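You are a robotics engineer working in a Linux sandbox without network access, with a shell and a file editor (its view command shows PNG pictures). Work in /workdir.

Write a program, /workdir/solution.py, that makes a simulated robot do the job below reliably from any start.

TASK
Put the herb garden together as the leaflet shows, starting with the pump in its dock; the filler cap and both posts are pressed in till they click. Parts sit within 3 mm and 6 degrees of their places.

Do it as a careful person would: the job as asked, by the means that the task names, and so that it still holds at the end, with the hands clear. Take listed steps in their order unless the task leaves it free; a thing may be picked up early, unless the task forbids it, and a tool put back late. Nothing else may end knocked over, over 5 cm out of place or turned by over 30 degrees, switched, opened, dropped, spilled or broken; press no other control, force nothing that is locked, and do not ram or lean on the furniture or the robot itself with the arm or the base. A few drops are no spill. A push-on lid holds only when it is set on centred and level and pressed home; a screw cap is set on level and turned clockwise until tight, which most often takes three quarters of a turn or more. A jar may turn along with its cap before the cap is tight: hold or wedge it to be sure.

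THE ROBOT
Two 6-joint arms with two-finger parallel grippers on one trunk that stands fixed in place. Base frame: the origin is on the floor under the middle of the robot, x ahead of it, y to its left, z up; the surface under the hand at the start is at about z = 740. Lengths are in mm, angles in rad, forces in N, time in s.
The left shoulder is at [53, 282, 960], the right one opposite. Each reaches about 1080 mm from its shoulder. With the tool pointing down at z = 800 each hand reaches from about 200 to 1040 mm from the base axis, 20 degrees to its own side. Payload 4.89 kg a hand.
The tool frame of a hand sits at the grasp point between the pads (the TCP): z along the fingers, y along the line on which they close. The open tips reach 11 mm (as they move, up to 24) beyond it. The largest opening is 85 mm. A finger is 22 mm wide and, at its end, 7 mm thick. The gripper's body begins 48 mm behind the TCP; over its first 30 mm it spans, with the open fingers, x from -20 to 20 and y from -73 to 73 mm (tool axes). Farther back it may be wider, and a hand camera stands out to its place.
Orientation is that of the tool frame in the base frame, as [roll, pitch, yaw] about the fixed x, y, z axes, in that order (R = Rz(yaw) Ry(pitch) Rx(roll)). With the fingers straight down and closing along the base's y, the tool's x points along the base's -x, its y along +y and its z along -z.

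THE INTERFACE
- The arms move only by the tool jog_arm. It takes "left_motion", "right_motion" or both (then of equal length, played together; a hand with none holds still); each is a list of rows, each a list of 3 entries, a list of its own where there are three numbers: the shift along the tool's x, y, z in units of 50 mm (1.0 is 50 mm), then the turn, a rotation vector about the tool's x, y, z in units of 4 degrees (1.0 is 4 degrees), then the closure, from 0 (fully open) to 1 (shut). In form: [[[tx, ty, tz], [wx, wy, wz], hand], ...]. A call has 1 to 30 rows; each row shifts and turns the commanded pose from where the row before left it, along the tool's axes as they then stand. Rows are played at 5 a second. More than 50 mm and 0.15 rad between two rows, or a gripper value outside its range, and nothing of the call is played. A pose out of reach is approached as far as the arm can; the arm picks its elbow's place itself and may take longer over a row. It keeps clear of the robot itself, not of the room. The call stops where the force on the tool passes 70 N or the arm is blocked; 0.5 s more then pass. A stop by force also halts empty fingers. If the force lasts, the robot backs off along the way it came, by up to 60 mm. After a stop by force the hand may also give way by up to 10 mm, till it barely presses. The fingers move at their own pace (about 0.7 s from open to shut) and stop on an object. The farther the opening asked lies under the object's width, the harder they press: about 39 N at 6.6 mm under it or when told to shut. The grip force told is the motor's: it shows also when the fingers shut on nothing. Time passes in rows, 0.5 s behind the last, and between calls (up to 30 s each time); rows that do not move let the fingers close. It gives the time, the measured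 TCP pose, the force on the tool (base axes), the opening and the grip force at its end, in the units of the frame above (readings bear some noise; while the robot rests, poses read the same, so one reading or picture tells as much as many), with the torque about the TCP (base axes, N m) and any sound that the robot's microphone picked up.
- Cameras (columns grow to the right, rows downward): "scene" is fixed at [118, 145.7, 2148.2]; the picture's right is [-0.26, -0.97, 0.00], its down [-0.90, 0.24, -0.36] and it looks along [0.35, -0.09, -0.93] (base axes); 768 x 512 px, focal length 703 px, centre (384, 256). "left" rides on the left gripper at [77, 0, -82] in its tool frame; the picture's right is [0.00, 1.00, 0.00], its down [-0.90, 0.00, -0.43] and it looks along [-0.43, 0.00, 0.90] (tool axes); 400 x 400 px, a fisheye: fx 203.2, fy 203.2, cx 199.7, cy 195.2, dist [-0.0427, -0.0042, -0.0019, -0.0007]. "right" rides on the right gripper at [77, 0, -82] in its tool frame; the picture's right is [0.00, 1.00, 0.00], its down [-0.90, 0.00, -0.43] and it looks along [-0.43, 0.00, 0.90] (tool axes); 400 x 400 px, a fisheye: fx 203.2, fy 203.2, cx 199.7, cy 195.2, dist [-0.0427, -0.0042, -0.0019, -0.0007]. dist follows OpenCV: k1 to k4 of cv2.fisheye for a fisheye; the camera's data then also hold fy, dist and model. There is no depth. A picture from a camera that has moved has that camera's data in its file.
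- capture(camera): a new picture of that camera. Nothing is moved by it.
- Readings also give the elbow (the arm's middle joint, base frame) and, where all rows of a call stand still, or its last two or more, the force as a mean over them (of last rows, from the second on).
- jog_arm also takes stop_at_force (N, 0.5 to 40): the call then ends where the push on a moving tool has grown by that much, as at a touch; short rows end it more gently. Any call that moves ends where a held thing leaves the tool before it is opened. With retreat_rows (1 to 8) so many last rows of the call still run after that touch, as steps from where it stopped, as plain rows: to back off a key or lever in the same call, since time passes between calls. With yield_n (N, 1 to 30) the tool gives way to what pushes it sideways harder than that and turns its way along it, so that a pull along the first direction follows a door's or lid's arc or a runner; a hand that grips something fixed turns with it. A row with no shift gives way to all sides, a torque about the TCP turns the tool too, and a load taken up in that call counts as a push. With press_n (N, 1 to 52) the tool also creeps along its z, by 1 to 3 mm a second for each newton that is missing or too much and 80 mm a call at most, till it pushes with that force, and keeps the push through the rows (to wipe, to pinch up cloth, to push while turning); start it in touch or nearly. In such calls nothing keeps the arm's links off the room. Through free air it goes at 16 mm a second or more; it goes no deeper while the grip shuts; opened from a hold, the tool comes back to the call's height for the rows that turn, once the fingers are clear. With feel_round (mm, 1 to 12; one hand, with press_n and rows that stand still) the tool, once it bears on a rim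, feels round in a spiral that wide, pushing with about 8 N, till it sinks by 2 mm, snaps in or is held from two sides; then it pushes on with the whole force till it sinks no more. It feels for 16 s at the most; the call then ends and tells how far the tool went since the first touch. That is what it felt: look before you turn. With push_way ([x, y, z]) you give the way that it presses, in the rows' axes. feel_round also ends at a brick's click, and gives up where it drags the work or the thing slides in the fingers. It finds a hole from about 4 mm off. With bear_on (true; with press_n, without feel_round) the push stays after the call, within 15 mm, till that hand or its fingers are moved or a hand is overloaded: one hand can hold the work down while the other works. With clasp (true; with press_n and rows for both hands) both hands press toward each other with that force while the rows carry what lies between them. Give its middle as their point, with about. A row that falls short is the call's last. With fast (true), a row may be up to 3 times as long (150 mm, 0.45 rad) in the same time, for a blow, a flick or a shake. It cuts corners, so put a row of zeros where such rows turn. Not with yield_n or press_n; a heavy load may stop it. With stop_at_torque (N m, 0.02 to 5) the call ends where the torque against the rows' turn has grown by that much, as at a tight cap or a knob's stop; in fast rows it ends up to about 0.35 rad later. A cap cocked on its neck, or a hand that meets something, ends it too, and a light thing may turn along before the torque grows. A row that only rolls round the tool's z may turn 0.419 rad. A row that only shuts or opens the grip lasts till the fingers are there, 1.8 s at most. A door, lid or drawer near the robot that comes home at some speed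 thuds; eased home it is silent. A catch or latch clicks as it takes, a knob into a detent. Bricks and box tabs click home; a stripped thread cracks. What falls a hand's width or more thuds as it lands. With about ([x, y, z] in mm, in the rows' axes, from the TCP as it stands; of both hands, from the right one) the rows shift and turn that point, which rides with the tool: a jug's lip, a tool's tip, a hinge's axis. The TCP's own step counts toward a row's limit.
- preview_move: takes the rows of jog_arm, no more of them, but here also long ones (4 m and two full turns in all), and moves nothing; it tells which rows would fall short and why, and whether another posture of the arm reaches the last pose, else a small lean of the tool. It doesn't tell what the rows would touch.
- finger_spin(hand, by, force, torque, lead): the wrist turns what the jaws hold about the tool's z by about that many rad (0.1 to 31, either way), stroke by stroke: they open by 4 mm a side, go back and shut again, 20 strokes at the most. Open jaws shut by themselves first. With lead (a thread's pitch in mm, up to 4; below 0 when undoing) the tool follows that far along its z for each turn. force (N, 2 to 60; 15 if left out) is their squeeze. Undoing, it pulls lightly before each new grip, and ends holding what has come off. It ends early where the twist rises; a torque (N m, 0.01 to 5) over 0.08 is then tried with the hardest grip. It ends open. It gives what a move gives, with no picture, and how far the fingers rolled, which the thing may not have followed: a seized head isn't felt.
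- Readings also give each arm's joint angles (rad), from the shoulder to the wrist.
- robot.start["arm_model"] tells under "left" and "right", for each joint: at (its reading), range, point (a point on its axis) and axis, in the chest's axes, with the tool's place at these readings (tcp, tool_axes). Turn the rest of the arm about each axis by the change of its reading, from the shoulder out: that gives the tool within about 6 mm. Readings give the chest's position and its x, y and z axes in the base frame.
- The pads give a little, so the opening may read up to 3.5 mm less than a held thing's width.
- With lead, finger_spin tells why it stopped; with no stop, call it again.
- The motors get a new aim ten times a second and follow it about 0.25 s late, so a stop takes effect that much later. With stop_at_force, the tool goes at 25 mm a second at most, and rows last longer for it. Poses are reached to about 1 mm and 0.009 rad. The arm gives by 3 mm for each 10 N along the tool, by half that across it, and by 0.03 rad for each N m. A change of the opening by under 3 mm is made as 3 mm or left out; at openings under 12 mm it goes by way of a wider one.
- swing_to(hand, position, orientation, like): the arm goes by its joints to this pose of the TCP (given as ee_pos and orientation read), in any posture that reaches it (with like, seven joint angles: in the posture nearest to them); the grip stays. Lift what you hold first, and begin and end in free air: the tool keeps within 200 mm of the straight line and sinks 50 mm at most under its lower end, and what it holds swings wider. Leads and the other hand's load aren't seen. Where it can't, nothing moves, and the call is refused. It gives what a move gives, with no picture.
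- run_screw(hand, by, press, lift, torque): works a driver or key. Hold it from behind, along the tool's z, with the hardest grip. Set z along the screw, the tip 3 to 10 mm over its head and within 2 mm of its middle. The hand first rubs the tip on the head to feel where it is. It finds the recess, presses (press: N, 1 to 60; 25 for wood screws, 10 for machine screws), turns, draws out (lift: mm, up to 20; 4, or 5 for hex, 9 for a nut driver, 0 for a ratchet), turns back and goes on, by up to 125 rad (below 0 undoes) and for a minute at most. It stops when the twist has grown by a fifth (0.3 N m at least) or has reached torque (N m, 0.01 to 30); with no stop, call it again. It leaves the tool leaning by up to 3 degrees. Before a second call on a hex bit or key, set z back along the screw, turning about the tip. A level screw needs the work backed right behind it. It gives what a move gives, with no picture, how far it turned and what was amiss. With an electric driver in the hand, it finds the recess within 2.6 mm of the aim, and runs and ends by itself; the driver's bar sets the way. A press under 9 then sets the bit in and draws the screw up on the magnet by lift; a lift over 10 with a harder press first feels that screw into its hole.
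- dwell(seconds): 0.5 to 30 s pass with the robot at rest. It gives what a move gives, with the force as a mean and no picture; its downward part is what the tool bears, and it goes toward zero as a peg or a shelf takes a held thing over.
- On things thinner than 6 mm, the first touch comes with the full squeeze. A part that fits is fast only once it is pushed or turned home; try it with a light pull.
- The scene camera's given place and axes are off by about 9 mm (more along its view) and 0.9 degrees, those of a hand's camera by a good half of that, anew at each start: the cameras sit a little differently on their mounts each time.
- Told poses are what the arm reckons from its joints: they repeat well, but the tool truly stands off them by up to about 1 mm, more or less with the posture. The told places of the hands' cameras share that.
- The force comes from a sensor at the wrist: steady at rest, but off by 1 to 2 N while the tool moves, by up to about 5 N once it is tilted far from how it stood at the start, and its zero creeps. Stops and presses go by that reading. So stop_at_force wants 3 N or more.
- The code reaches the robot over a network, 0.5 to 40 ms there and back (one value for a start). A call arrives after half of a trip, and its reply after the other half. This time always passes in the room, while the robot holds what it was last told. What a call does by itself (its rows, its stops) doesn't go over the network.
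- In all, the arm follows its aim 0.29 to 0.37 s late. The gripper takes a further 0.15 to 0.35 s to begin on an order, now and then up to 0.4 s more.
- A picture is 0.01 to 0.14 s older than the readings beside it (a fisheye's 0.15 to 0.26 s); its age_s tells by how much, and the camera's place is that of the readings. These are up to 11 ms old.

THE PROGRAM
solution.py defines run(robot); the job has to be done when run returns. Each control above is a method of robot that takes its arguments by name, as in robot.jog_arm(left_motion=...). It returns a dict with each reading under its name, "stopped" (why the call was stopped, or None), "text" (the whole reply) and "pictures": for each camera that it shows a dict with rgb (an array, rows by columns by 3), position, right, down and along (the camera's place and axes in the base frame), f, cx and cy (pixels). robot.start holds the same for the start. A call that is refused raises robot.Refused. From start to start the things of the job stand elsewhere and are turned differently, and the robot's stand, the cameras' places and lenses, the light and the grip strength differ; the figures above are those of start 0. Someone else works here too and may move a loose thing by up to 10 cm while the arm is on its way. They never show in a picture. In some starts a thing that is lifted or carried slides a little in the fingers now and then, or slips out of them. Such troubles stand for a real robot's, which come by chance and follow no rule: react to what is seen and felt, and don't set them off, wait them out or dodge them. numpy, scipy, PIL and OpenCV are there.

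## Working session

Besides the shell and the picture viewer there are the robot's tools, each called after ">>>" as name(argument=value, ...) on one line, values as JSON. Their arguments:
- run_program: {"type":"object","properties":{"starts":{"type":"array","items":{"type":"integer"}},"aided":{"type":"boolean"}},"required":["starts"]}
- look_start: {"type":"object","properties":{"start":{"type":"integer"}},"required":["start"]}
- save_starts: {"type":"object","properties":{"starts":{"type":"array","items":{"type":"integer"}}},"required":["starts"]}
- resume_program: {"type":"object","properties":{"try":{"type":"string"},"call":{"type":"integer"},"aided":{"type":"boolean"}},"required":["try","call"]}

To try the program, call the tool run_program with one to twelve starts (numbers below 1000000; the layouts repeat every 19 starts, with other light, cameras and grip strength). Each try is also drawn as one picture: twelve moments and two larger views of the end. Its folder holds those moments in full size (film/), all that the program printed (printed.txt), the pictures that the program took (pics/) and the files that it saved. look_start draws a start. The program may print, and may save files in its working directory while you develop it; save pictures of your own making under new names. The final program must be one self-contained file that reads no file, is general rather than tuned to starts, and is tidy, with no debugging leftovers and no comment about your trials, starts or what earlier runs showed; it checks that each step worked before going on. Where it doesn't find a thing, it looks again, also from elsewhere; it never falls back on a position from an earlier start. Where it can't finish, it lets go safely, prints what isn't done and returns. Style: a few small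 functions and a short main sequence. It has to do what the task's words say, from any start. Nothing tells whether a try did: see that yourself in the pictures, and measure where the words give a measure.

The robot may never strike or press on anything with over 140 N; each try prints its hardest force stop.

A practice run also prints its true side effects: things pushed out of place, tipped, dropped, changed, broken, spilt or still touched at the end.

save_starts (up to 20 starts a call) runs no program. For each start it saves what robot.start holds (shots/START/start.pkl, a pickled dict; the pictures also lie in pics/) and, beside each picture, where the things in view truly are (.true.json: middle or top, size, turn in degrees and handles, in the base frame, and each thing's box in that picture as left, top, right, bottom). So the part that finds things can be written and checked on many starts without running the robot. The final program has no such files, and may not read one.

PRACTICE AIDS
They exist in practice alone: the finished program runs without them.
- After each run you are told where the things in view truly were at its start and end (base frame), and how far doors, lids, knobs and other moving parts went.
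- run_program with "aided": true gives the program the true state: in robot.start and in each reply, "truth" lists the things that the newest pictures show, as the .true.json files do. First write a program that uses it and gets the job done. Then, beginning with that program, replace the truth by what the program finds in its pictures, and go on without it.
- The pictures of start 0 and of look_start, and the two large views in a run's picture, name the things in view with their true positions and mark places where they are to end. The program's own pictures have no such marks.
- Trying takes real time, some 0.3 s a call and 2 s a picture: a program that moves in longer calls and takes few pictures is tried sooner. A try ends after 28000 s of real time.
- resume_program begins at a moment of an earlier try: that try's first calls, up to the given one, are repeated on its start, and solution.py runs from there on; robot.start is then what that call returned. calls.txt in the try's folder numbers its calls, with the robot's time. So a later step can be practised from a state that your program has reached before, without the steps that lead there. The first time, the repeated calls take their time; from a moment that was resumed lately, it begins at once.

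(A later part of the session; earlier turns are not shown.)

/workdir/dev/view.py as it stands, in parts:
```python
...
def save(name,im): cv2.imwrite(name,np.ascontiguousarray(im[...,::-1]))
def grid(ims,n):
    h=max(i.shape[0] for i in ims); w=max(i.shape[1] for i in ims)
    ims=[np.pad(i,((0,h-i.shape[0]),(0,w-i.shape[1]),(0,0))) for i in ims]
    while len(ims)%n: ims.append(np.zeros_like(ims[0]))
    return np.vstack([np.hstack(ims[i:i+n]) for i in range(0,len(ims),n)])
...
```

>>> run_program(starts=[19,21,22,23,25,26,27,31,34,37], aided=true)

```text
start 19: the program ran to its end; ended at 111 s after 74 calls; force stops 0; side effects: none; picture: runs/008_start19/film.png
truly, at the start (base frame, mm): water pump middle [565.0, 415.0, 769.0], turned 3.0 degrees; grow deck middle [702.0, 249.0, 760.0], turned 3.0 degrees; grow basket middle [571.0, -220.0, 768.0], turned 114.0 degrees; peat pellet middle [597.0, -336.0, 771.0], turned -92.0 degrees; sprout dome middle [594.0, -424.0, 761.0], turned -92.0 degrees; grow basket middle [680.0, -251.0, 768.0], turned -92.0 degrees; peat pellet middle [677.0, -339.0, 771.0], turned -92.0 degrees; sprout dome middle [674.0, -427.0, 761.0], turned -92.0 degrees; grow basket middle [753.0, -270.0, 768.0], turned 92.0 degrees; peat pellet middle [727.0, -351.0, 771.0], turned 152.0 degrees; sprout dome middle [754.0, -429.0, 761.0], turned -92.0 degrees; grow basket middle [818.0, -233.0, 768.0], turned -51.0 degrees; peat pellet middle [841.0, -372.0, 771.0], turned -104.0 degrees; sprout dome middle [837.0, -448.0, 761.0], turned -111.0 degrees; float stick middle [704.0, 421.0, 784.0], turned -87.0 degrees; light bar middle [697.0, 367.0, 752.0], turned 3.0 degrees
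truly, at the end (base frame, mm): water pump middle [565.0, 415.0, 769.0], turned 3.0 degrees; grow deck middle [702.0, 249.0, 760.0], turned 3.0 degrees; grow basket middle [571.0, -220.0, 768.0], turned 114.0 degrees; peat pellet middle [597.0, -336.0, 771.0], turned -92.0 degrees; sprout dome middle [594.0, -424.0, 761.0], turned -92.0 degrees; grow basket middle [680.0, -251.0, 768.0], turned -92.0 degrees; peat pellet middle [677.0, -339.0, 771.0], turned -92.0 degrees; sprout dome middle [674.0, -427.0, 761.0], turned -92.0 degrees; grow basket middle [753.0, -270.0, 768.0], turned 92.0 degrees; peat pellet middle [727.0, -351.0, 771.0], turned 152.0 degrees; sprout dome middle [754.0, -429.0, 761.0], turned -92.0 degrees; grow basket middle [818.0, -233.0, 768.0], turned -51.0 degrees; peat pellet middle [841.0, -372.0, 771.0], turned -104.0 degrees; sprout dome middle [837.0, -448.0, 761.0], turned -111.0 degrees; float stick middle [704.0, 421.0, 784.0], turned -87.0 degrees; light bar middle [697.0, 367.0, 752.0], turned 3.0 degrees

start 21: the program ran to its end; ended at 109 s after 74 calls; force stops 0; side effects: none; picture: runs/008_start21/film.png
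truly, at the start (base frame, mm): water pump middle [717.0, 366.0, 769.0], turned 1.0 degrees; grow deck middle [851.0, 198.0, 760.0], turned 1.0 degrees; grow basket middle [724.0, -273.0, 768.0], turned 58.0 degrees; peat pellet middle [790.0, -377.0, 771.0], turned -108.0 degrees; sprout dome middle [740.0, -445.0, 761.0], turned 127.0 degrees; grow basket middle [835.0, -290.0, 768.0], turned -90.0 degrees; peat pellet middle [911.0, -335.0, 771.0], turned -104.0 degrees; sprout dome middle [843.0, -491.0, 761.0], turned 156.0 degrees; grow basket middle [920.0, -261.0, 768.0], turned 106.0 degrees; peat pellet middle [881.0, -406.0, 771.0], turned 139.0 degrees; sprout dome middle [914.0, -466.0, 761.0], turned -90.0 degrees; grow basket middle [995.0, -290.0, 768.0], turned -90.0 degrees; peat pellet middle [970.0, -392.0, 771.0], turned -96.0 degrees; sprout dome middle [994.0, -466.0, 761.0], turned -90.0 degrees; float stick middle [857.0, 370.0, 784.0], turned -89.0 degrees; light bar middle [848.0, 317.0, 752.0], turned 1.0 degrees
truly, at the end (base frame, mm): water pump middle [717.0, 366.0, 769.0], turned 1.0 degrees; grow deck middle [851.0, 198.0, 760.0], turned 1.0 degrees; grow basket middle [724.0, -273.0, 768.0], turned 58.0 degrees; peat pellet middle [790.0, -377.0, 771.0], turned -108.0 degrees; sprout dome middle [740.0, -445.0, 761.0], turned 127.0 degrees; grow basket middle [835.0, -290.0, 768.0], turned -90.0 degrees; peat pellet middle [911.0, -335.0, 771.0], turned -104.0 degrees; sprout dome middle [843.0, -491.0, 761.0], turned 156.0 degrees; grow basket middle [920.0, -261.0, 768.0], turned 106.0 degrees; peat pellet middle [881.0, -406.0, 771.0], turned 139.0 degrees; sprout dome middle [914.0, -466.0, 761.0], turned -90.0 degrees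; grow basket middle [995.0, -290.0, 768.0], turned -90.0 degrees; peat pellet middle [970.0, -392.0, 771.0], turned -96.0 degrees; sprout dome middle [994.0, -466.0, 761.0], turned -90.0 degrees; float stick middle [857.0, 370.0, 784.0], turned -89.0 degrees; light bar middle [848.0, 317.0, 752.0], turned 1.0 degrees

start 22: the program ran to its end; ended at 110 s after 74 calls; force stops 0; side effects: none; picture: runs/008_start22/film.png
truly, at the start (base frame, mm): water pump middle [555.0, 526.0, 769.0], turned -1.0 degrees; grow deck middle [683.0, 352.0, 760.0], turned -1.0 degrees; grow basket middle [591.0, -200.0, 768.0], turned -108.0 degrees; peat pellet middle [556.0, -273.0, 771.0], turned -159.0 degrees; sprout dome middle [625.0, -269.0, 761.0], turned -164.0 degrees; grow basket middle [661.0, -191.0, 768.0], turned 130.0 degrees; peat pellet middle [690.0, -258.0, 771.0], turned -70.0 degrees; sprout dome middle [665.0, -339.0, 761.0], turned -87.0 degrees; grow basket middle [801.0, -191.0, 768.0], turned -1.0 degrees; peat pellet middle [740.0, -273.0, 771.0], turned -176.0 degrees; sprout dome middle [756.0, -360.0, 761.0], turned -68.0 degrees; grow basket middle [812.0, -121.0, 768.0], turned 94.0 degrees; peat pellet middle [819.0, -242.0, 771.0], turned -87.0 degrees; sprout dome middle [825.0, -330.0, 761.0], turned -87.0 degrees; float stick middle [722.0, 516.0, 784.0], turned -89.0 degrees; light bar middle [685.0, 471.0, 752.0], turned -1.0 degrees
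truly, at the end (base frame, mm): water pump middle [555.0, 526.0, 769.0], turned -1.0 degrees; grow deck middle [683.0, 352.0, 760.0], turned -1.0 degrees; grow basket middle [591.0, -200.0, 768.0], turned -108.0 degrees; peat pellet middle [556.0, -273.0, 771.0], turned -159.0 degrees; sprout dome middle [625.0, -269.0, 761.0], turned -164.0 degrees; grow basket middle [661.0, -191.0, 768.0], turned 130.0 degrees; peat pellet middle [690.0, -258.0, 771.0], turned -70.0 degrees; sprout dome middle [665.0, -339.0, 761.0], turned -87.0 degrees; grow basket middle [801.0, -191.0, 768.0], turned -1.0 degrees; peat pellet middle [740.0, -273.0, 771.0], turned -176.0 degrees; sprout dome middle [756.0, -360.0, 761.0], turned -68.0 degrees; grow basket middle [812.0, -121.0, 768.0], turned 94.0 degrees; peat pellet middle [819.0, -242.0, 771.0], turned -87.0 degrees; sprout dome middle [825.0, -330.0, 761.0], turned -87.0 degrees; float stick middle [722.0, 516.0, 784.0], turned -89.0 degrees; light bar middle [685.0, 471.0, 752.0], turned -1.0 degrees

start 23: the program ran to its end; ended at 109 s after 74 calls; force stops 0; side effects: none; picture: runs/008_start23/film.png
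truly, at the start (base frame, mm): water pump middle [605.0, 340.0, 769.0], turned 4.0 degrees; grow deck middle [745.0, 177.0, 760.0], turned 4.0 degrees; grow basket middle [624.0, -392.0, 768.0], turned -118.0 degrees; peat pellet middle [659.0, -468.0, 771.0], turned 79.0 degrees; sprout dome middle [640.0, -529.0, 761.0], turned -90.0 degrees; grow basket middle [735.0, -329.0, 768.0], turned -81.0 degrees; peat pellet middle [756.0, -463.0, 771.0], turned 173.0 degrees; sprout dome middle [720.0, -529.0, 761.0], turned -90.0 degrees; grow basket middle [800.0, -353.0, 768.0], turned -90.0 degrees; peat pellet middle [824.0, -440.0, 771.0], turned -143.0 degrees; sprout dome middle [800.0, -529.0, 761.0], turned -90.0 degrees; grow basket middle [864.0, -319.0, 768.0], turned -165.0 degrees; peat pellet middle [882.0, -415.0, 771.0], turned -27.0 degrees; sprout dome middle [880.0, -529.0, 761.0], turned -90.0 degrees; float stick middle [770.0, 356.0, 784.0], turned -113.0 degrees; light bar middle [738.0, 296.0, 752.0], turned 4.0 degrees
truly, at the end (base frame, mm): water pump middle [605.0, 340.0, 769.0], turned 4.0 degrees; grow deck middle [745.0, 177.0, 760.0], turned 4.0 degrees; grow basket middle [624.0, -392.0, 768.0], turned -118.0 degrees; peat pellet middle [659.0, -468.0, 771.0], turned 79.0 degrees; sprout dome middle [640.0, -529.0, 761.0], turned -90.0 degrees; grow basket middle [735.0, -329.0, 768.0], turned -81.0 degrees; peat pellet middle [756.0, -463.0, 771.0], turned 173.0 degrees; sprout dome middle [720.0, -529.0, 761.0], turned -90.0 degrees; grow basket middle [800.0, -353.0, 768.0], turned -90.0 degrees; peat pellet middle [824.0, -440.0, 771.0], turned -143.0 degrees; sprout dome middle [800.0, -529.0, 761.0], turned -90.0 degrees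; grow basket middle [864.0, -319.0, 768.0], turned -165.0 degrees; peat pellet middle [882.0, -415.0, 771.0], turned -27.0 degrees; sprout dome middle [880.0, -529.0, 761.0], turned -90.0 degrees; float stick middle [770.0, 356.0, 784.0], turned -113.0 degrees; light bar middle [738.0, 296.0, 752.0], turned 4.0 degrees

start 25: the program ran to its end; ended at 104 s after 74 calls; force stops 0; side effects: none; picture: runs/008_start25/film.png
truly, at the start (base frame, mm): water pump middle [724.0, 414.0, 769.0], turned 5.0 degrees; grow deck middle [868.0, 253.0, 760.0], turned 5.0 degrees; grow basket middle [738.0, -264.0, 768.0], turned 132.0 degrees; peat pellet middle [711.0, -334.0, 771.0], turned 153.0 degrees; sprout dome middle [726.0, -449.0, 761.0], turned 143.0 degrees; grow basket middle [813.0, -270.0, 768.0], turned -86.0 degrees; peat pellet middle [820.0, -357.0, 771.0], turned -86.0 degrees; sprout dome middle [827.0, -445.0, 761.0], turned -86.0 degrees; grow basket middle [893.0, -263.0, 768.0], turned -86.0 degrees; peat pellet middle [867.0, -332.0, 771.0], turned -64.0 degrees; sprout dome middle [907.0, -439.0, 761.0], turned -86.0 degrees; grow basket middle [972.0, -245.0, 768.0], turned -40.0 degrees; peat pellet middle [931.0, -382.0, 771.0], turned -118.0 degrees; sprout dome middle [987.0, -433.0, 761.0], turned -86.0 degrees; float stick middle [864.0, 425.0, 784.0], turned -85.0 degrees; light bar middle [858.0, 372.0, 752.0], turned 5.0 degrees
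truly, at the end (base frame, mm): water pump middle [724.0, 414.0, 769.0], turned 5.0 degrees; grow deck middle [868.0, 253.0, 760.0], turned 5.0 degrees; grow basket middle [738.0, -264.0, 768.0], turned 132.0 degrees; peat pellet middle [711.0, -334.0, 771.0], turned 153.0 degrees; sprout dome middle [726.0, -449.0, 761.0], turned 143.0 degrees; grow basket middle [813.0, -270.0, 768.0], turned -86.0 degrees; peat pellet middle [820.0, -357.0, 771.0], turned -86.0 degrees; sprout dome middle [827.0, -445.0, 761.0], turned -86.0 degrees; grow basket middle [893.0, -263.0, 768.0], turned -86.0 degrees; peat pellet middle [867.0, -332.0, 771.0], turned -64.0 degrees; sprout dome middle [907.0, -439.0, 761.0], turned -86.0 degrees; grow basket middle [972.0, -245.0, 768.0], turned -40.0 degrees; peat pellet middle [931.0, -382.0, 771.0], turned -118.0 degrees; sprout dome middle [987.0, -433.0, 761.0], turned -86.0 degrees; float stick middle [864.0, 425.0, 784.0], turned -85.0 degrees; light bar middle [858.0, 372.0, 752.0], turned 5.0 degrees

start 26: the program ran to its end; ended at 112 s after 74 calls; force stops 0; side effects: none; picture: runs/008_start26/film.png
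truly, at the start (base frame, mm): water pump middle [612.0, 311.0, 769.0], turned 9.0 degrees; grow deck middle [766.0, 160.0, 760.0], turned 9.0 degrees; grow basket middle [608.0, -319.0, 768.0], turned 114.0 degrees; peat pellet middle [632.0, -390.0, 771.0], turned 40.0 degrees; sprout dome middle [640.0, -529.0, 761.0], turned -90.0 degrees; grow basket middle [714.0, -347.0, 768.0], turned -138.0 degrees; peat pellet middle [750.0, -440.0, 771.0], turned -159.0 degrees; sprout dome middle [720.0, -529.0, 761.0], turned -90.0 degrees; grow basket middle [800.0, -375.0, 768.0], turned -73.0 degrees; peat pellet middle [835.0, -476.0, 771.0], turned 107.0 degrees; sprout dome middle [800.0, -529.0, 761.0], turned -90.0 degrees; grow basket middle [895.0, -348.0, 768.0], turned -15.0 degrees; peat pellet middle [889.0, -471.0, 771.0], turned 27.0 degrees; sprout dome middle [880.0, -529.0, 761.0], turned -90.0 degrees; float stick middle [777.0, 329.0, 784.0], turned -77.0 degrees; light bar middle [748.0, 277.0, 752.0], turned 9.0 degrees
truly, at the end (base frame, mm): water pump middle [612.0, 311.0, 769.0], turned 9.0 degrees; grow deck middle [766.0, 160.0, 760.0], turned 9.0 degrees; grow basket middle [608.0, -319.0, 768.0], turned 114.0 degrees; peat pellet middle [632.0, -390.0, 771.0], turned 40.0 degrees; sprout dome middle [640.0, -529.0, 761.0], turned -90.0 degrees; grow basket middle [714.0, -347.0, 768.0], turned -138.0 degrees; peat pellet middle [750.0, -440.0, 771.0], turned -159.0 degrees; sprout dome middle [720.0, -529.0, 761.0], turned -90.0 degrees; grow basket middle [800.0, -375.0, 768.0], turned -73.0 degrees; peat pellet middle [835.0, -476.0, 771.0], turned 107.0 degrees; sprout dome middle [800.0, -529.0, 761.0], turned -90.0 degrees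; grow basket middle [895.0, -348.0, 768.0], turned -15.0 degrees; peat pellet middle [889.0, -471.0, 771.0], turned 27.0 degrees; sprout dome middle [880.0, -529.0, 761.0], turned -90.0 degrees; float stick middle [777.0, 329.0, 784.0], turned -77.0 degrees; light bar middle [748.0, 277.0, 752.0], turned 9.0 degrees

start 27: the program ran to its end; ended at 113 s after 77 calls; force stops 0; side effects: none; picture: runs/008_start27/film.png
truly, at the start (base frame, mm): water pump middle [680.0, 424.0, 769.0], turned 0.0 degrees; grow deck middle [810.0, 252.0, 760.0], turned 0.0 degrees; grow basket middle [697.0, -234.0, 768.0], turned 114.0 degrees; peat pellet middle [625.0, -275.0, 767.0], turned -102.0 degrees; sprout dome middle [688.0, -402.0, 761.0], turned 99.0 degrees; grow basket middle [780.0, -220.0, 768.0], turned 165.0 degrees; peat pellet middle [784.0, -361.0, 771.0], turned -139.0 degrees; sprout dome middle [778.0, -448.0, 761.0], turned -6.0 degrees; grow basket middle [850.0, -253.0, 768.0], turned -90.0 degrees; peat pellet middle [885.0, -311.0, 771.0], turned 18.0 degrees; sprout dome middle [853.0, -414.0, 761.0], turned -18.0 degrees; grow basket middle [930.0, -253.0, 768.0], turned -90.0 degrees; peat pellet middle [939.0, -303.0, 771.0], turned 103.0 degrees; sprout dome middle [944.0, -417.0, 761.0], turned 116.0 degrees; float stick middle [820.0, 424.0, 784.0], turned -90.0 degrees; light bar middle [810.0, 371.0, 752.0], turned 0.0 degrees
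truly, at the end (base frame, mm): water pump middle [680.0, 424.0, 769.0], turned 0.0 degrees; grow deck middle [810.0, 252.0, 760.0], turned 0.0 degrees; grow basket middle [697.0, -234.0, 768.0], turned 114.0 degrees; peat pellet middle [625.0, -275.0, 767.0], turned -102.0 degrees; sprout dome middle [688.0, -402.0, 761.0], turned 99.0 degrees; grow basket middle [780.0, -220.0, 768.0], turned 165.0 degrees; peat pellet middle [784.0, -361.0, 771.0], turned -139.0 degrees; sprout dome middle [778.0, -448.0, 761.0], turned -6.0 degrees; grow basket middle [850.0, -253.0, 768.0], turned -90.0 degrees; peat pellet middle [885.0, -311.0, 771.0], turned 18.0 degrees; sprout dome middle [853.0, -414.0, 761.0], turned -18.0 degrees; grow basket middle [930.0, -253.0, 768.0], turned -90.0 degrees; peat pellet middle [939.0, -303.0, 771.0], turned 103.0 degrees; sprout dome middle [944.0, -417.0, 761.0], turned 116.0 degrees; float stick middle [820.0, 424.0, 784.0], turned -90.0 degrees; light bar middle [810.0, 371.0, 752.0], turned 0.0 degrees
{'stopped': None, 'text': 'every row is in reach', 'every row is in reach': ''}
{'stopped': None, 'text': 'right hand would fall short: row 1 (row 1: joint 3 at its end (1 is at the shoulder); short by 778.0 mm and 0.0 rad; no clear posture reaches the last pose from here)', 'right hand would fall short': 'row 1 (row 1: joint 3 at its end (1 is at the shoulder); short by 778.0 mm and 0.0 rad; no clear posture reaches the last pose from here)'}
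{'stopped': None, 'text': 'right hand would fall short: row 1 (row 1: joint 6 at its end (1 is at the shoulder); short by 1.0 mm and 1.396 rad; another posture of the arm reaches the last pose)', 'right hand would fall short': 'row 1 (row 1: joint 6 at its end (1 is at the shoulder); short by 1.0 mm and 1.396 rad; another posture of the arm reaches the last pose)'}

start 31: the program ran to its end; ended at 107 s after 74 calls; force stops 0; side effects: none; picture: runs/008_start31/film.png
truly, at the start (base frame, mm): water pump middle [680.0, 347.0, 769.0], turned -6.0 degrees; grow deck middle [792.0, 163.0, 760.0], turned -6.0 degrees; grow basket middle [644.0, -344.0, 768.0], turned -28.0 degrees; peat pellet middle [709.0, -478.0, 771.0], turned 88.0 degrees; sprout dome middle [704.0, -549.0, 761.0], turned -82.0 degrees; grow basket middle [766.0, -335.0, 768.0], turned -177.0 degrees; peat pellet middle [772.0, -482.0, 771.0], turned -107.0 degrees; sprout dome middle [794.0, -547.0, 761.0], turned 7.0 degrees; grow basket middle [854.0, -344.0, 768.0], turned -82.0 degrees; peat pellet middle [786.0, -429.0, 771.0], turned 163.0 degrees; sprout dome middle [874.0, -547.0, 761.0], turned 165.0 degrees; grow basket middle [917.0, -342.0, 768.0], turned -82.0 degrees; peat pellet middle [929.0, -429.0, 771.0], turned -82.0 degrees; sprout dome middle [941.0, -516.0, 761.0], turned -82.0 degrees; float stick middle [819.0, 333.0, 784.0], turned -96.0 degrees; light bar middle [804.0, 281.0, 752.0], turned -6.0 degrees
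truly, at the end (base frame, mm): water pump middle [680.0, 347.0, 769.0], turned -6.0 degrees; grow deck middle [792.0, 163.0, 760.0], turned -6.0 degrees; grow basket middle [644.0, -344.0, 768.0], turned -28.0 degrees; peat pellet middle [709.0, -478.0, 771.0], turned 88.0 degrees; sprout dome middle [704.0, -549.0, 761.0], turned -82.0 degrees; grow basket middle [766.0, -335.0, 768.0], turned -177.0 degrees; peat pellet middle [772.0, -482.0, 771.0], turned -107.0 degrees; sprout dome middle [794.0, -547.0, 761.0], turned 7.0 degrees; grow basket middle [854.0, -344.0, 768.0], turned -82.0 degrees; peat pellet middle [786.0, -429.0, 771.0], turned 163.0 degrees; sprout dome middle [874.0, -547.0, 761.0], turned 165.0 degrees; grow basket middle [917.0, -342.0, 768.0], turned -82.0 degrees; peat pellet middle [929.0, -429.0, 771.0], turned -82.0 degrees; sprout dome middle [941.0, -516.0, 761.0], turned -82.0 degrees; float stick middle [819.0, 333.0, 784.0], turned -96.0 degrees; light bar middle [804.0, 281.0, 752.0], turned -6.0 degrees

start 34: the program ran to its end; ended at 108 s after 74 calls; force stops 0; side effects: none; picture: runs/008_start34/film.png
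truly, at the start (base frame, mm): water pump middle [618.0, 440.0, 769.0], turned 1.0 degrees; grow deck middle [750.0, 270.0, 760.0], turned 1.0 degrees; grow basket middle [658.0, -265.0, 768.0], turned 104.0 degrees; peat pellet middle [836.0, -497.0, 767.0], turned -7.0 degrees; sprout dome middle [644.0, -428.0, 761.0], turned -90.0 degrees; grow basket middle [729.0, -234.0, 768.0], turned 47.0 degrees; peat pellet middle [748.0, -312.0, 771.0], turned 155.0 degrees; sprout dome middle [724.0, -429.0, 761.0], turned -90.0 degrees; grow basket middle [809.0, -276.0, 768.0], turned -47.0 degrees; peat pellet middle [805.0, -341.0, 771.0], turned -90.0 degrees; sprout dome middle [804.0, -429.0, 761.0], turned -90.0 degrees; grow basket middle [887.0, -231.0, 768.0], turned 100.0 degrees; peat pellet middle [885.0, -342.0, 771.0], turned -90.0 degrees; sprout dome middle [884.0, -430.0, 761.0], turned -90.0 degrees; float stick middle [737.0, 442.0, 784.0], turned -119.0 degrees; light bar middle [748.0, 389.0, 752.0], turned 1.0 degrees
truly, at the end (base frame, mm): water pump middle [618.0, 440.0, 769.0], turned 1.0 degrees; grow deck middle [750.0, 270.0, 760.0], turned 1.0 degrees; grow basket middle [658.0, -265.0, 768.0], turned 104.0 degrees; peat pellet middle [836.0, -497.0, 767.0], turned -7.0 degrees; sprout dome middle [644.0, -428.0, 761.0], turned -90.0 degrees; grow basket middle [729.0, -234.0, 768.0], turned 47.0 degrees; peat pellet middle [748.0, -312.0, 771.0], turned 155.0 degrees; sprout dome middle [724.0, -429.0, 761.0], turned -90.0 degrees; grow basket middle [809.0, -276.0, 768.0], turned -47.0 degrees; peat pellet middle [805.0, -341.0, 771.0], turned -90.0 degrees; sprout dome middle [804.0, -429.0, 761.0], turned -90.0 degrees;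 grow basket middle [887.0, -231.0, 768.0], turned 100.0 degrees; peat pellet middle [885.0, -342.0, 771.0], turned -90.0 degrees; sprout dome middle [884.0, -430.0, 761.0], turned -90.0 degrees; float stick middle [737.0, 442.0, 784.0], turned -119.0 degrees; light bar middle [748.0, 389.0, 752.0], turned 1.0 degrees

start 37: the program ran to its end; ended at 107 s after 74 calls; force stops 0; side effects: none; picture: runs/008_start37/film.png
truly, at the start (base frame, mm): water pump middle [620.0, 511.0, 769.0], turned 0.0 degrees; grow deck middle [749.0, 338.0, 760.0], turned 0.0 degrees; grow basket middle [611.0, -300.0, 768.0], turned 38.0 degrees; peat pellet middle [578.0, -229.0, 767.0], turned -55.0 degrees; sprout dome middle [640.0, -379.0, 761.0], turned -90.0 degrees; grow basket middle [713.0, -223.0, 768.0], turned -143.0 degrees; peat pellet middle [831.0, -278.0, 771.0], turned -7.0 degrees; sprout dome middle [764.0, -322.0, 761.0], turned 18.0 degrees; grow basket middle [786.0, -186.0, 768.0], turned 27.0 degrees; peat pellet middle [859.0, -233.0, 771.0], turned 158.0 degrees; sprout dome middle [798.0, -389.0, 761.0], turned -87.0 degrees; grow basket middle [876.0, -171.0, 768.0], turned 22.0 degrees; peat pellet middle [880.0, -291.0, 771.0], turned -90.0 degrees; sprout dome middle [880.0, -379.0, 761.0], turned -90.0 degrees; float stick middle [760.0, 510.0, 784.0], turned -90.0 degrees; light bar middle [750.0, 457.0, 752.0], turned 0.0 degrees
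truly, at the end (base frame, mm): water pump middle [620.0, 511.0, 769.0], turned 0.0 degrees; grow deck middle [749.0, 338.0, 760.0], turned 0.0 degrees; grow basket middle [611.0, -300.0, 768.0], turned 38.0 degrees; peat pellet middle [578.0, -229.0, 767.0], turned -55.0 degrees; sprout dome middle [640.0, -379.0, 761.0], turned -90.0 degrees; grow basket middle [713.0, -223.0, 768.0], turned -143.0 degrees; peat pellet middle [831.0, -278.0, 771.0], turned -7.0 degrees; sprout dome middle [764.0, -322.0, 761.0], turned 18.0 degrees; grow basket middle [786.0, -186.0, 768.0], turned 27.0 degrees; peat pellet middle [859.0, -233.0, 771.0], turned 158.0 degrees; sprout dome middle [798.0, -389.0, 761.0], turned -87.0 degrees; grow basket middle [876.0, -171.0, 768.0], turned 22.0 degrees; peat pellet middle [880.0, -291.0, 771.0], turned -90.0 degrees; sprout dome middle [880.0, -379.0, 761.0], turned -90.0 degrees; float stick middle [760.0, 510.0, 784.0], turned -90.0 degrees; light bar middle [750.0, 457.0, 752.0], turned 0.0 degrees
```

```bash
cd /workdir && cd dev && python - <<'E'
from view import *
import glob
ims=[]
for f in sorted(glob.glob('../runs/008_*/log.pkl')):
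    L=pickle.load(open(f,'rb'))
    g=lambda n,k:[l for l in L if l['name']==n][k]['pic']['rgb'][::-1,::-1][100:]
    ims.append([g('over',0),g('row',0),g('tank',1),g('tray',0)])
    print(f,np.round(L[0]['mount'][:3,3],1),np.round(L[-1]['mount'][:3,3],1),L[0]['pic']['f'],L[0]['pic']['cx'],L[0]['pic']['cy'])
save('../tmp/a.png',grid(sum([ims[i] for i in (1,3,6,8,9)],[]),4))
E
```

```text
../runs/008_start19/log.pkl [ 77.8   0.  -81.1] [ 76.3  -0.  -80.7] 203.2 199.7 195.2
../runs/008_start21/log.pkl [ 76.2   0.1 -80.9] [ 77.6   0.5 -80.6] 203.2 199.7 195.2
../runs/008_start22/log.pkl [ 76.5  -0.4 -81.2] [ 77.2   0.8 -80.7] 203.2 199.7 195.2
../runs/008_start23/log.pkl [ 74.5   0.3 -73.9] [ 76.5  -0.7 -80.3] 203.2 199.7 195.2
../runs/008_start25/log.pkl [ 76.3   0.4 -80.8] [ 77.5   0.3 -80.7] 203.2 199.7 195.2
../runs/008_start26/log.pkl [ 78.    0.1 -80.9] [ 76.1  -0.1 -80.5] 203.2 199.7 195.2
../runs/008_start27/log.pkl [ 76.2  -0.5 -80.8] [ 77.3   0.9 -80. ] 203.2 199.7 195.2
../runs/008_start31/log.pkl [ 77.7   0.7 -80.9] [ 76.7  -0.7 -80.7] 203.2 199.7 195.2
../runs/008_start34/log.pkl [ 77.2   0.9 -81.3] [ 77.3  -0.7 -80.5] 203.2 199.7 195.2
../runs/008_start37/log.pkl [ 76.6  -0.6 -80.7] [ 77.    0.7 -80.4] 203.2 199.7 195.2
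```

View /workdir/tmp/a.png

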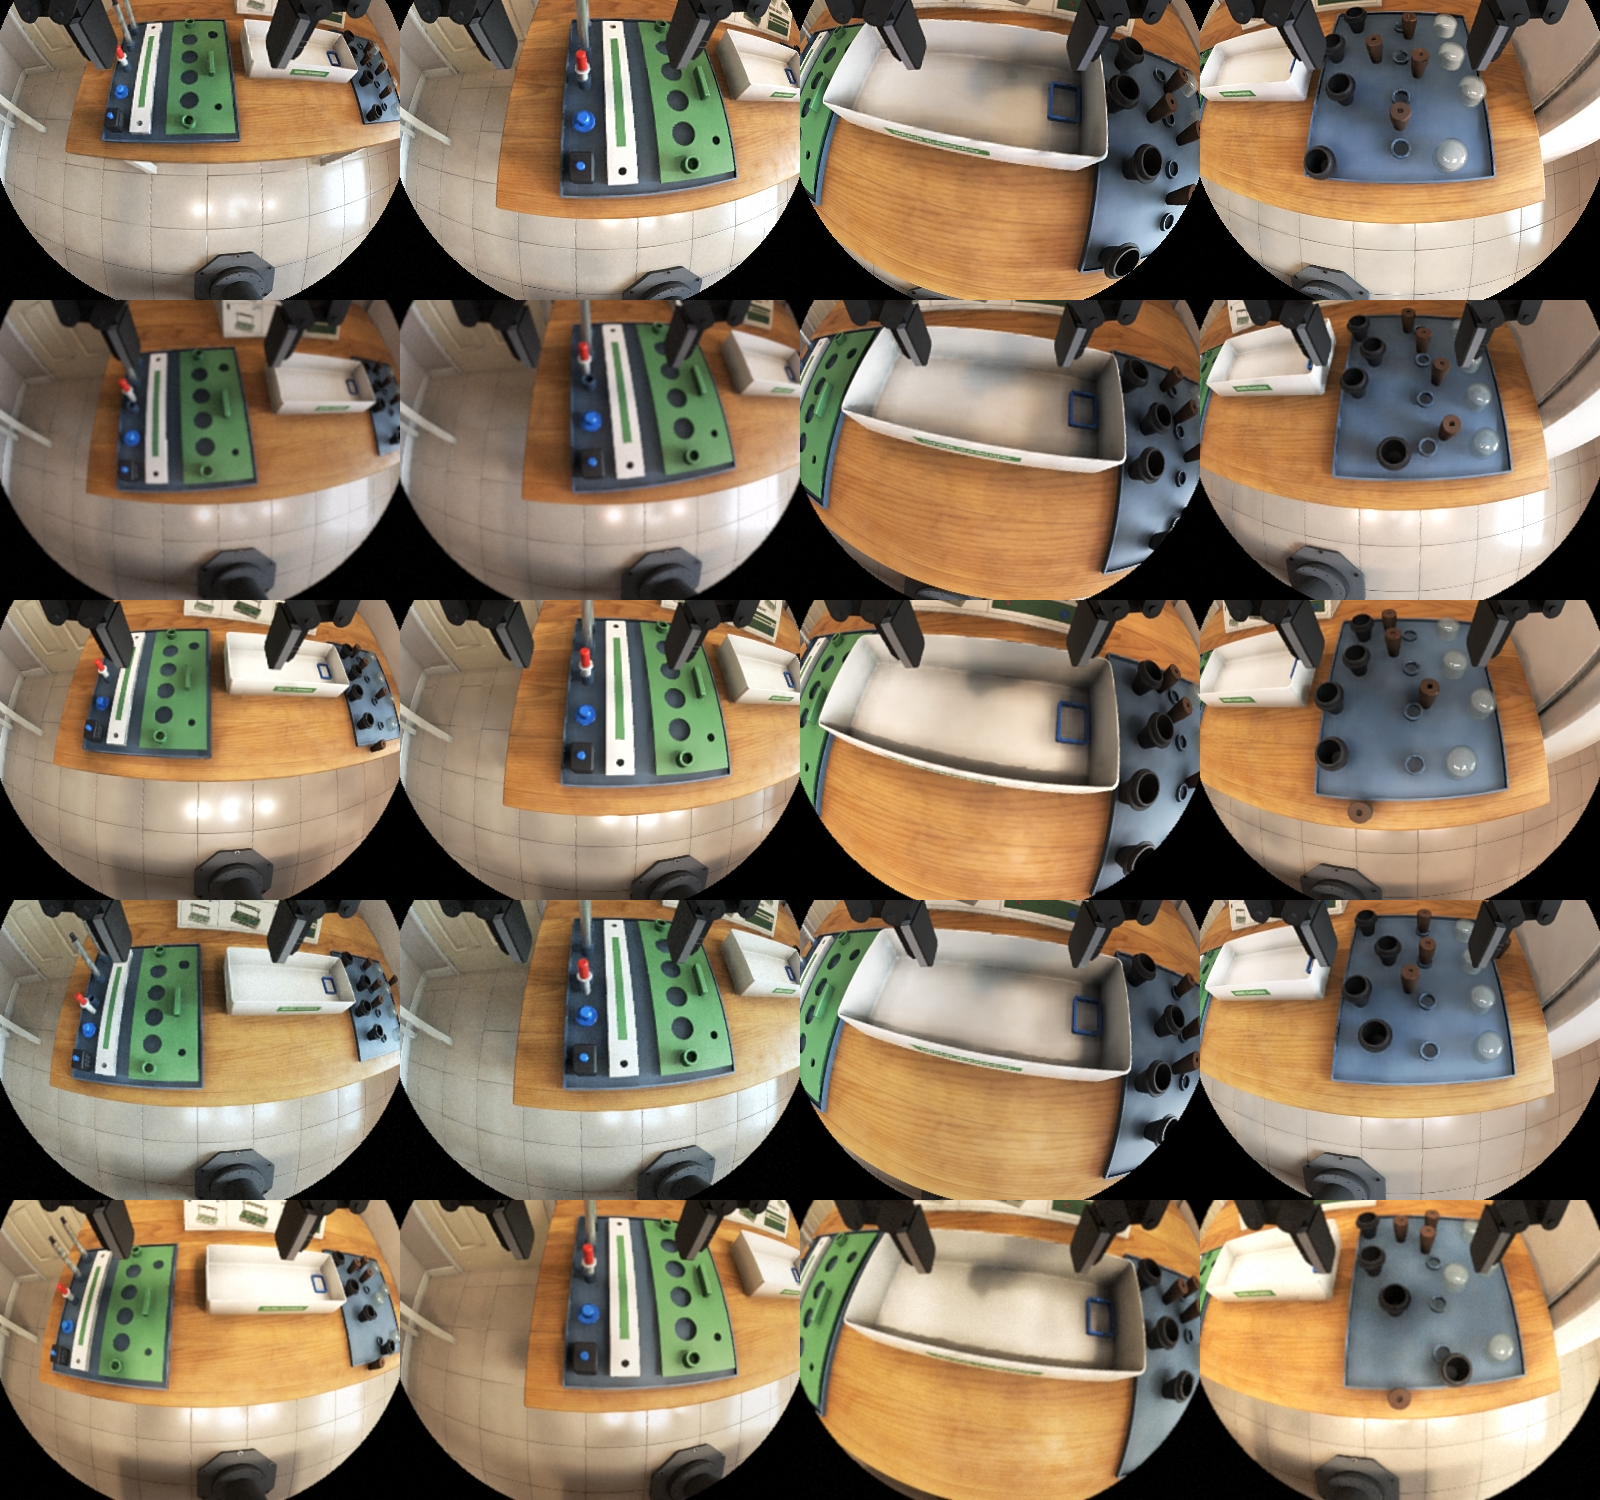

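```bash
cd /workdir/dev && python - <<'E'
from view import *
import glob
from numpy.linalg import inv
np.set_printoptions(precision=1,suppress=True,linewidth=220)
for s in (23,19):
    L=pickle.load(open(f'../runs/008_start{s}/log.pkl','rb'))
    for l in L[:8]+L[-9:-6]:
        p=l['pic']; print(s,l['name'],(inv(l['pose'])@np.r_[p['position'],1])[:3], l['pose'][:3,:3].T@np.array(p['along'])*1000, l['pose'][:3,:3].T@np.array(p['right'])*1000)
for i in range(19):
    s=pickle.load(open(f'../shots/{i}/start.pkl','rb'))
    print(i,np.round(s['pictures']['left']['position']-np.array(s['left_ee_pos']),1),np.round(s['left_orientation'],3).tolist(),np.round(s['pictures']['right']['position']-np.array(s['right_ee_pos']),1))
E
```

```text
23 over [ 74.5   0.3 -74.2] [-431.3   -1.   902.2] [  -1.  1000.     0.7]
23 over [ 74.4   0.2 -73.8] [-431.4   -0.8  902.2] [  -0.9 1000.     0.4]
23 deck [ 73.1  -0.6 -74.2] [-430.1   -0.   902.7] [  -1.8 1000.1   -0.9]
23 deck [ 74.3  -0.4 -74. ] [-431.4   -0.5  902.1] [  -0.4 1000.     0.5]
23 deck [ 74.5   0.1 -74. ] [-431.9   -0.8  901.8] [  -1.6 1000.     0.1]
23 deck [ 73.9   1.1 -73.9] [-430.7   -2.3  902.4] [  -1.4 1000.     1.8]
23 deck [ 73.2   0.6 -74. ] [-429.7   -1.6  902.9] [  -1.9 1000.     0.9]
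23 deck2 [ 73.3   1.1 -74. ] [-430.    -2.   902.9] [  -1.6 1000.     1.5]
23 tray [ 76.6  -0.8 -80.7] [-431.    -1.2  902.3] [  -1.1 1000.     0.8]
23 tray [ 76.3  -0.7 -80.4] [-430.7   -1.3  902.5] [  -1.2 1000.     0.9]
23 tray [ 76.5  -0.8 -80.6] [-430.6   -2.   902.5] [  -2.8 1000.     1. ]
19 over [ 77.6  -0.1 -81.2] [-431.9    0.8  902. ] [  -0.1 1000.    -0.9]
19 over [ 77.6  -0.3 -80.9] [-431.5    1.   902.1] [   0.  1000.    -1.1]
19 deck [ 76.2  -0.4 -81.1] [-429.9    1.2  903. ] [   1.  1000.    -0.9]
19 deck [ 76.9  -0.7 -81.1] [-429.7    2.3  903. ] [   1.2 1000.    -1.9]
19 deck [ 77.5  -0.5 -81.3] [-431.3    1.8  902.2] [   1.2 1000.    -1.4]
19 deck [ 77.6   0.3 -81.2] [-431.2    0.6  902.3] [   0.2 1000.    -0.6]
19 deck [ 76.9   0.7 -81.3] [-430.1   -1.7  902.8] [   1.4 1000.     2.7]
19 deck2 [ 77.    0.4 -81.2] [-430.4   -0.7  902.7] [   1.5 1000.     1.6]
19 tray [ 76.1  -0.3 -80.5] [-431.8    0.4  902. ] [   2.7 1000.     0.8]
19 tray [ 76.2   0.1 -80.9] [-430.8   -0.1  902.5] [   0.  1000.     0.2]
19 tray [ 76.2   0.1 -80.7] [-430.7    0.   902.6] [   0.  1000.     0.1]
0 [-77.8   0.5  80.8] [-3.141, 0.0, 3.141] [-77.   -0.8  80.7]
1 [-77.8   0.4  80.9] [-3.14, 0.002, 3.141] [-76.5  -0.7  80.5]
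2 [-77.7   0.5  81.4] [3.14, -0.002, 3.136] [-76.7  -0.6  80.6]
3 [-76.7  -0.6  81.2] [-3.141, 0.0, 3.141] [-76.8   0.5  80.4]
4 [-76.3   0.   81.1] [3.141, 0.0, -3.14] [-77.2   0.3  80.8]
5 [-77.   -0.7  81. ] [3.141, 0.0, -3.141] [-76.6   0.4  80.5]
6 [-77.8   0.6  80.9] [3.141, 0.0, 3.142] [-76.4  -0.8  80.5]
7 [-76.7   0.7  81. ] [3.141, 0.0, -3.142] [-77.3  -0.5  81. ]
8 [-77.5  -1.   80.8] [-3.142, 0.0, -3.14] [-75.9   0.4  80.5]
9 [-76.8   0.8  81. ] [3.142, 0.0, 3.141] [-77.5  -0.6  80.4]
10 [-76.6  -0.9  81.1] [-3.141, 0.0, -3.14] [-76.8   1.   80.8]
11 [-77.8   0.3  81.1] [-3.14, 0.0, -3.142] [-76.9  -0.8  80.4]
12 [-76.4   0.6  80.8] [-3.141, -0.002, -3.14] [-78.   -0.4  80.5]
13 [-77.9   0.4  81. ] [-3.141, 0.0, -3.141] [-76.8  -0.8  80.7]
14 [-77.9  -0.2  80.9] [-3.141, -0.001, -3.141] [-76.   -0.1  80.3]
15 [-75.9   0.6  80.9] [-3.14, 0.0, -3.14] [-77.6  -0.2  80.6]
16 [-76.5  -1.1  80.9] [3.141, 0.0, -3.141] [-76.5   0.8  80.5]
17 [-77.2  -1.   80.9] [3.142, 0.0, 3.142] [-76.3   0.3  80.4]
18 [-76.2   0.6  80.9] [-3.14, 0.0, 3.14] [-77.6   0.1  80.5]
```

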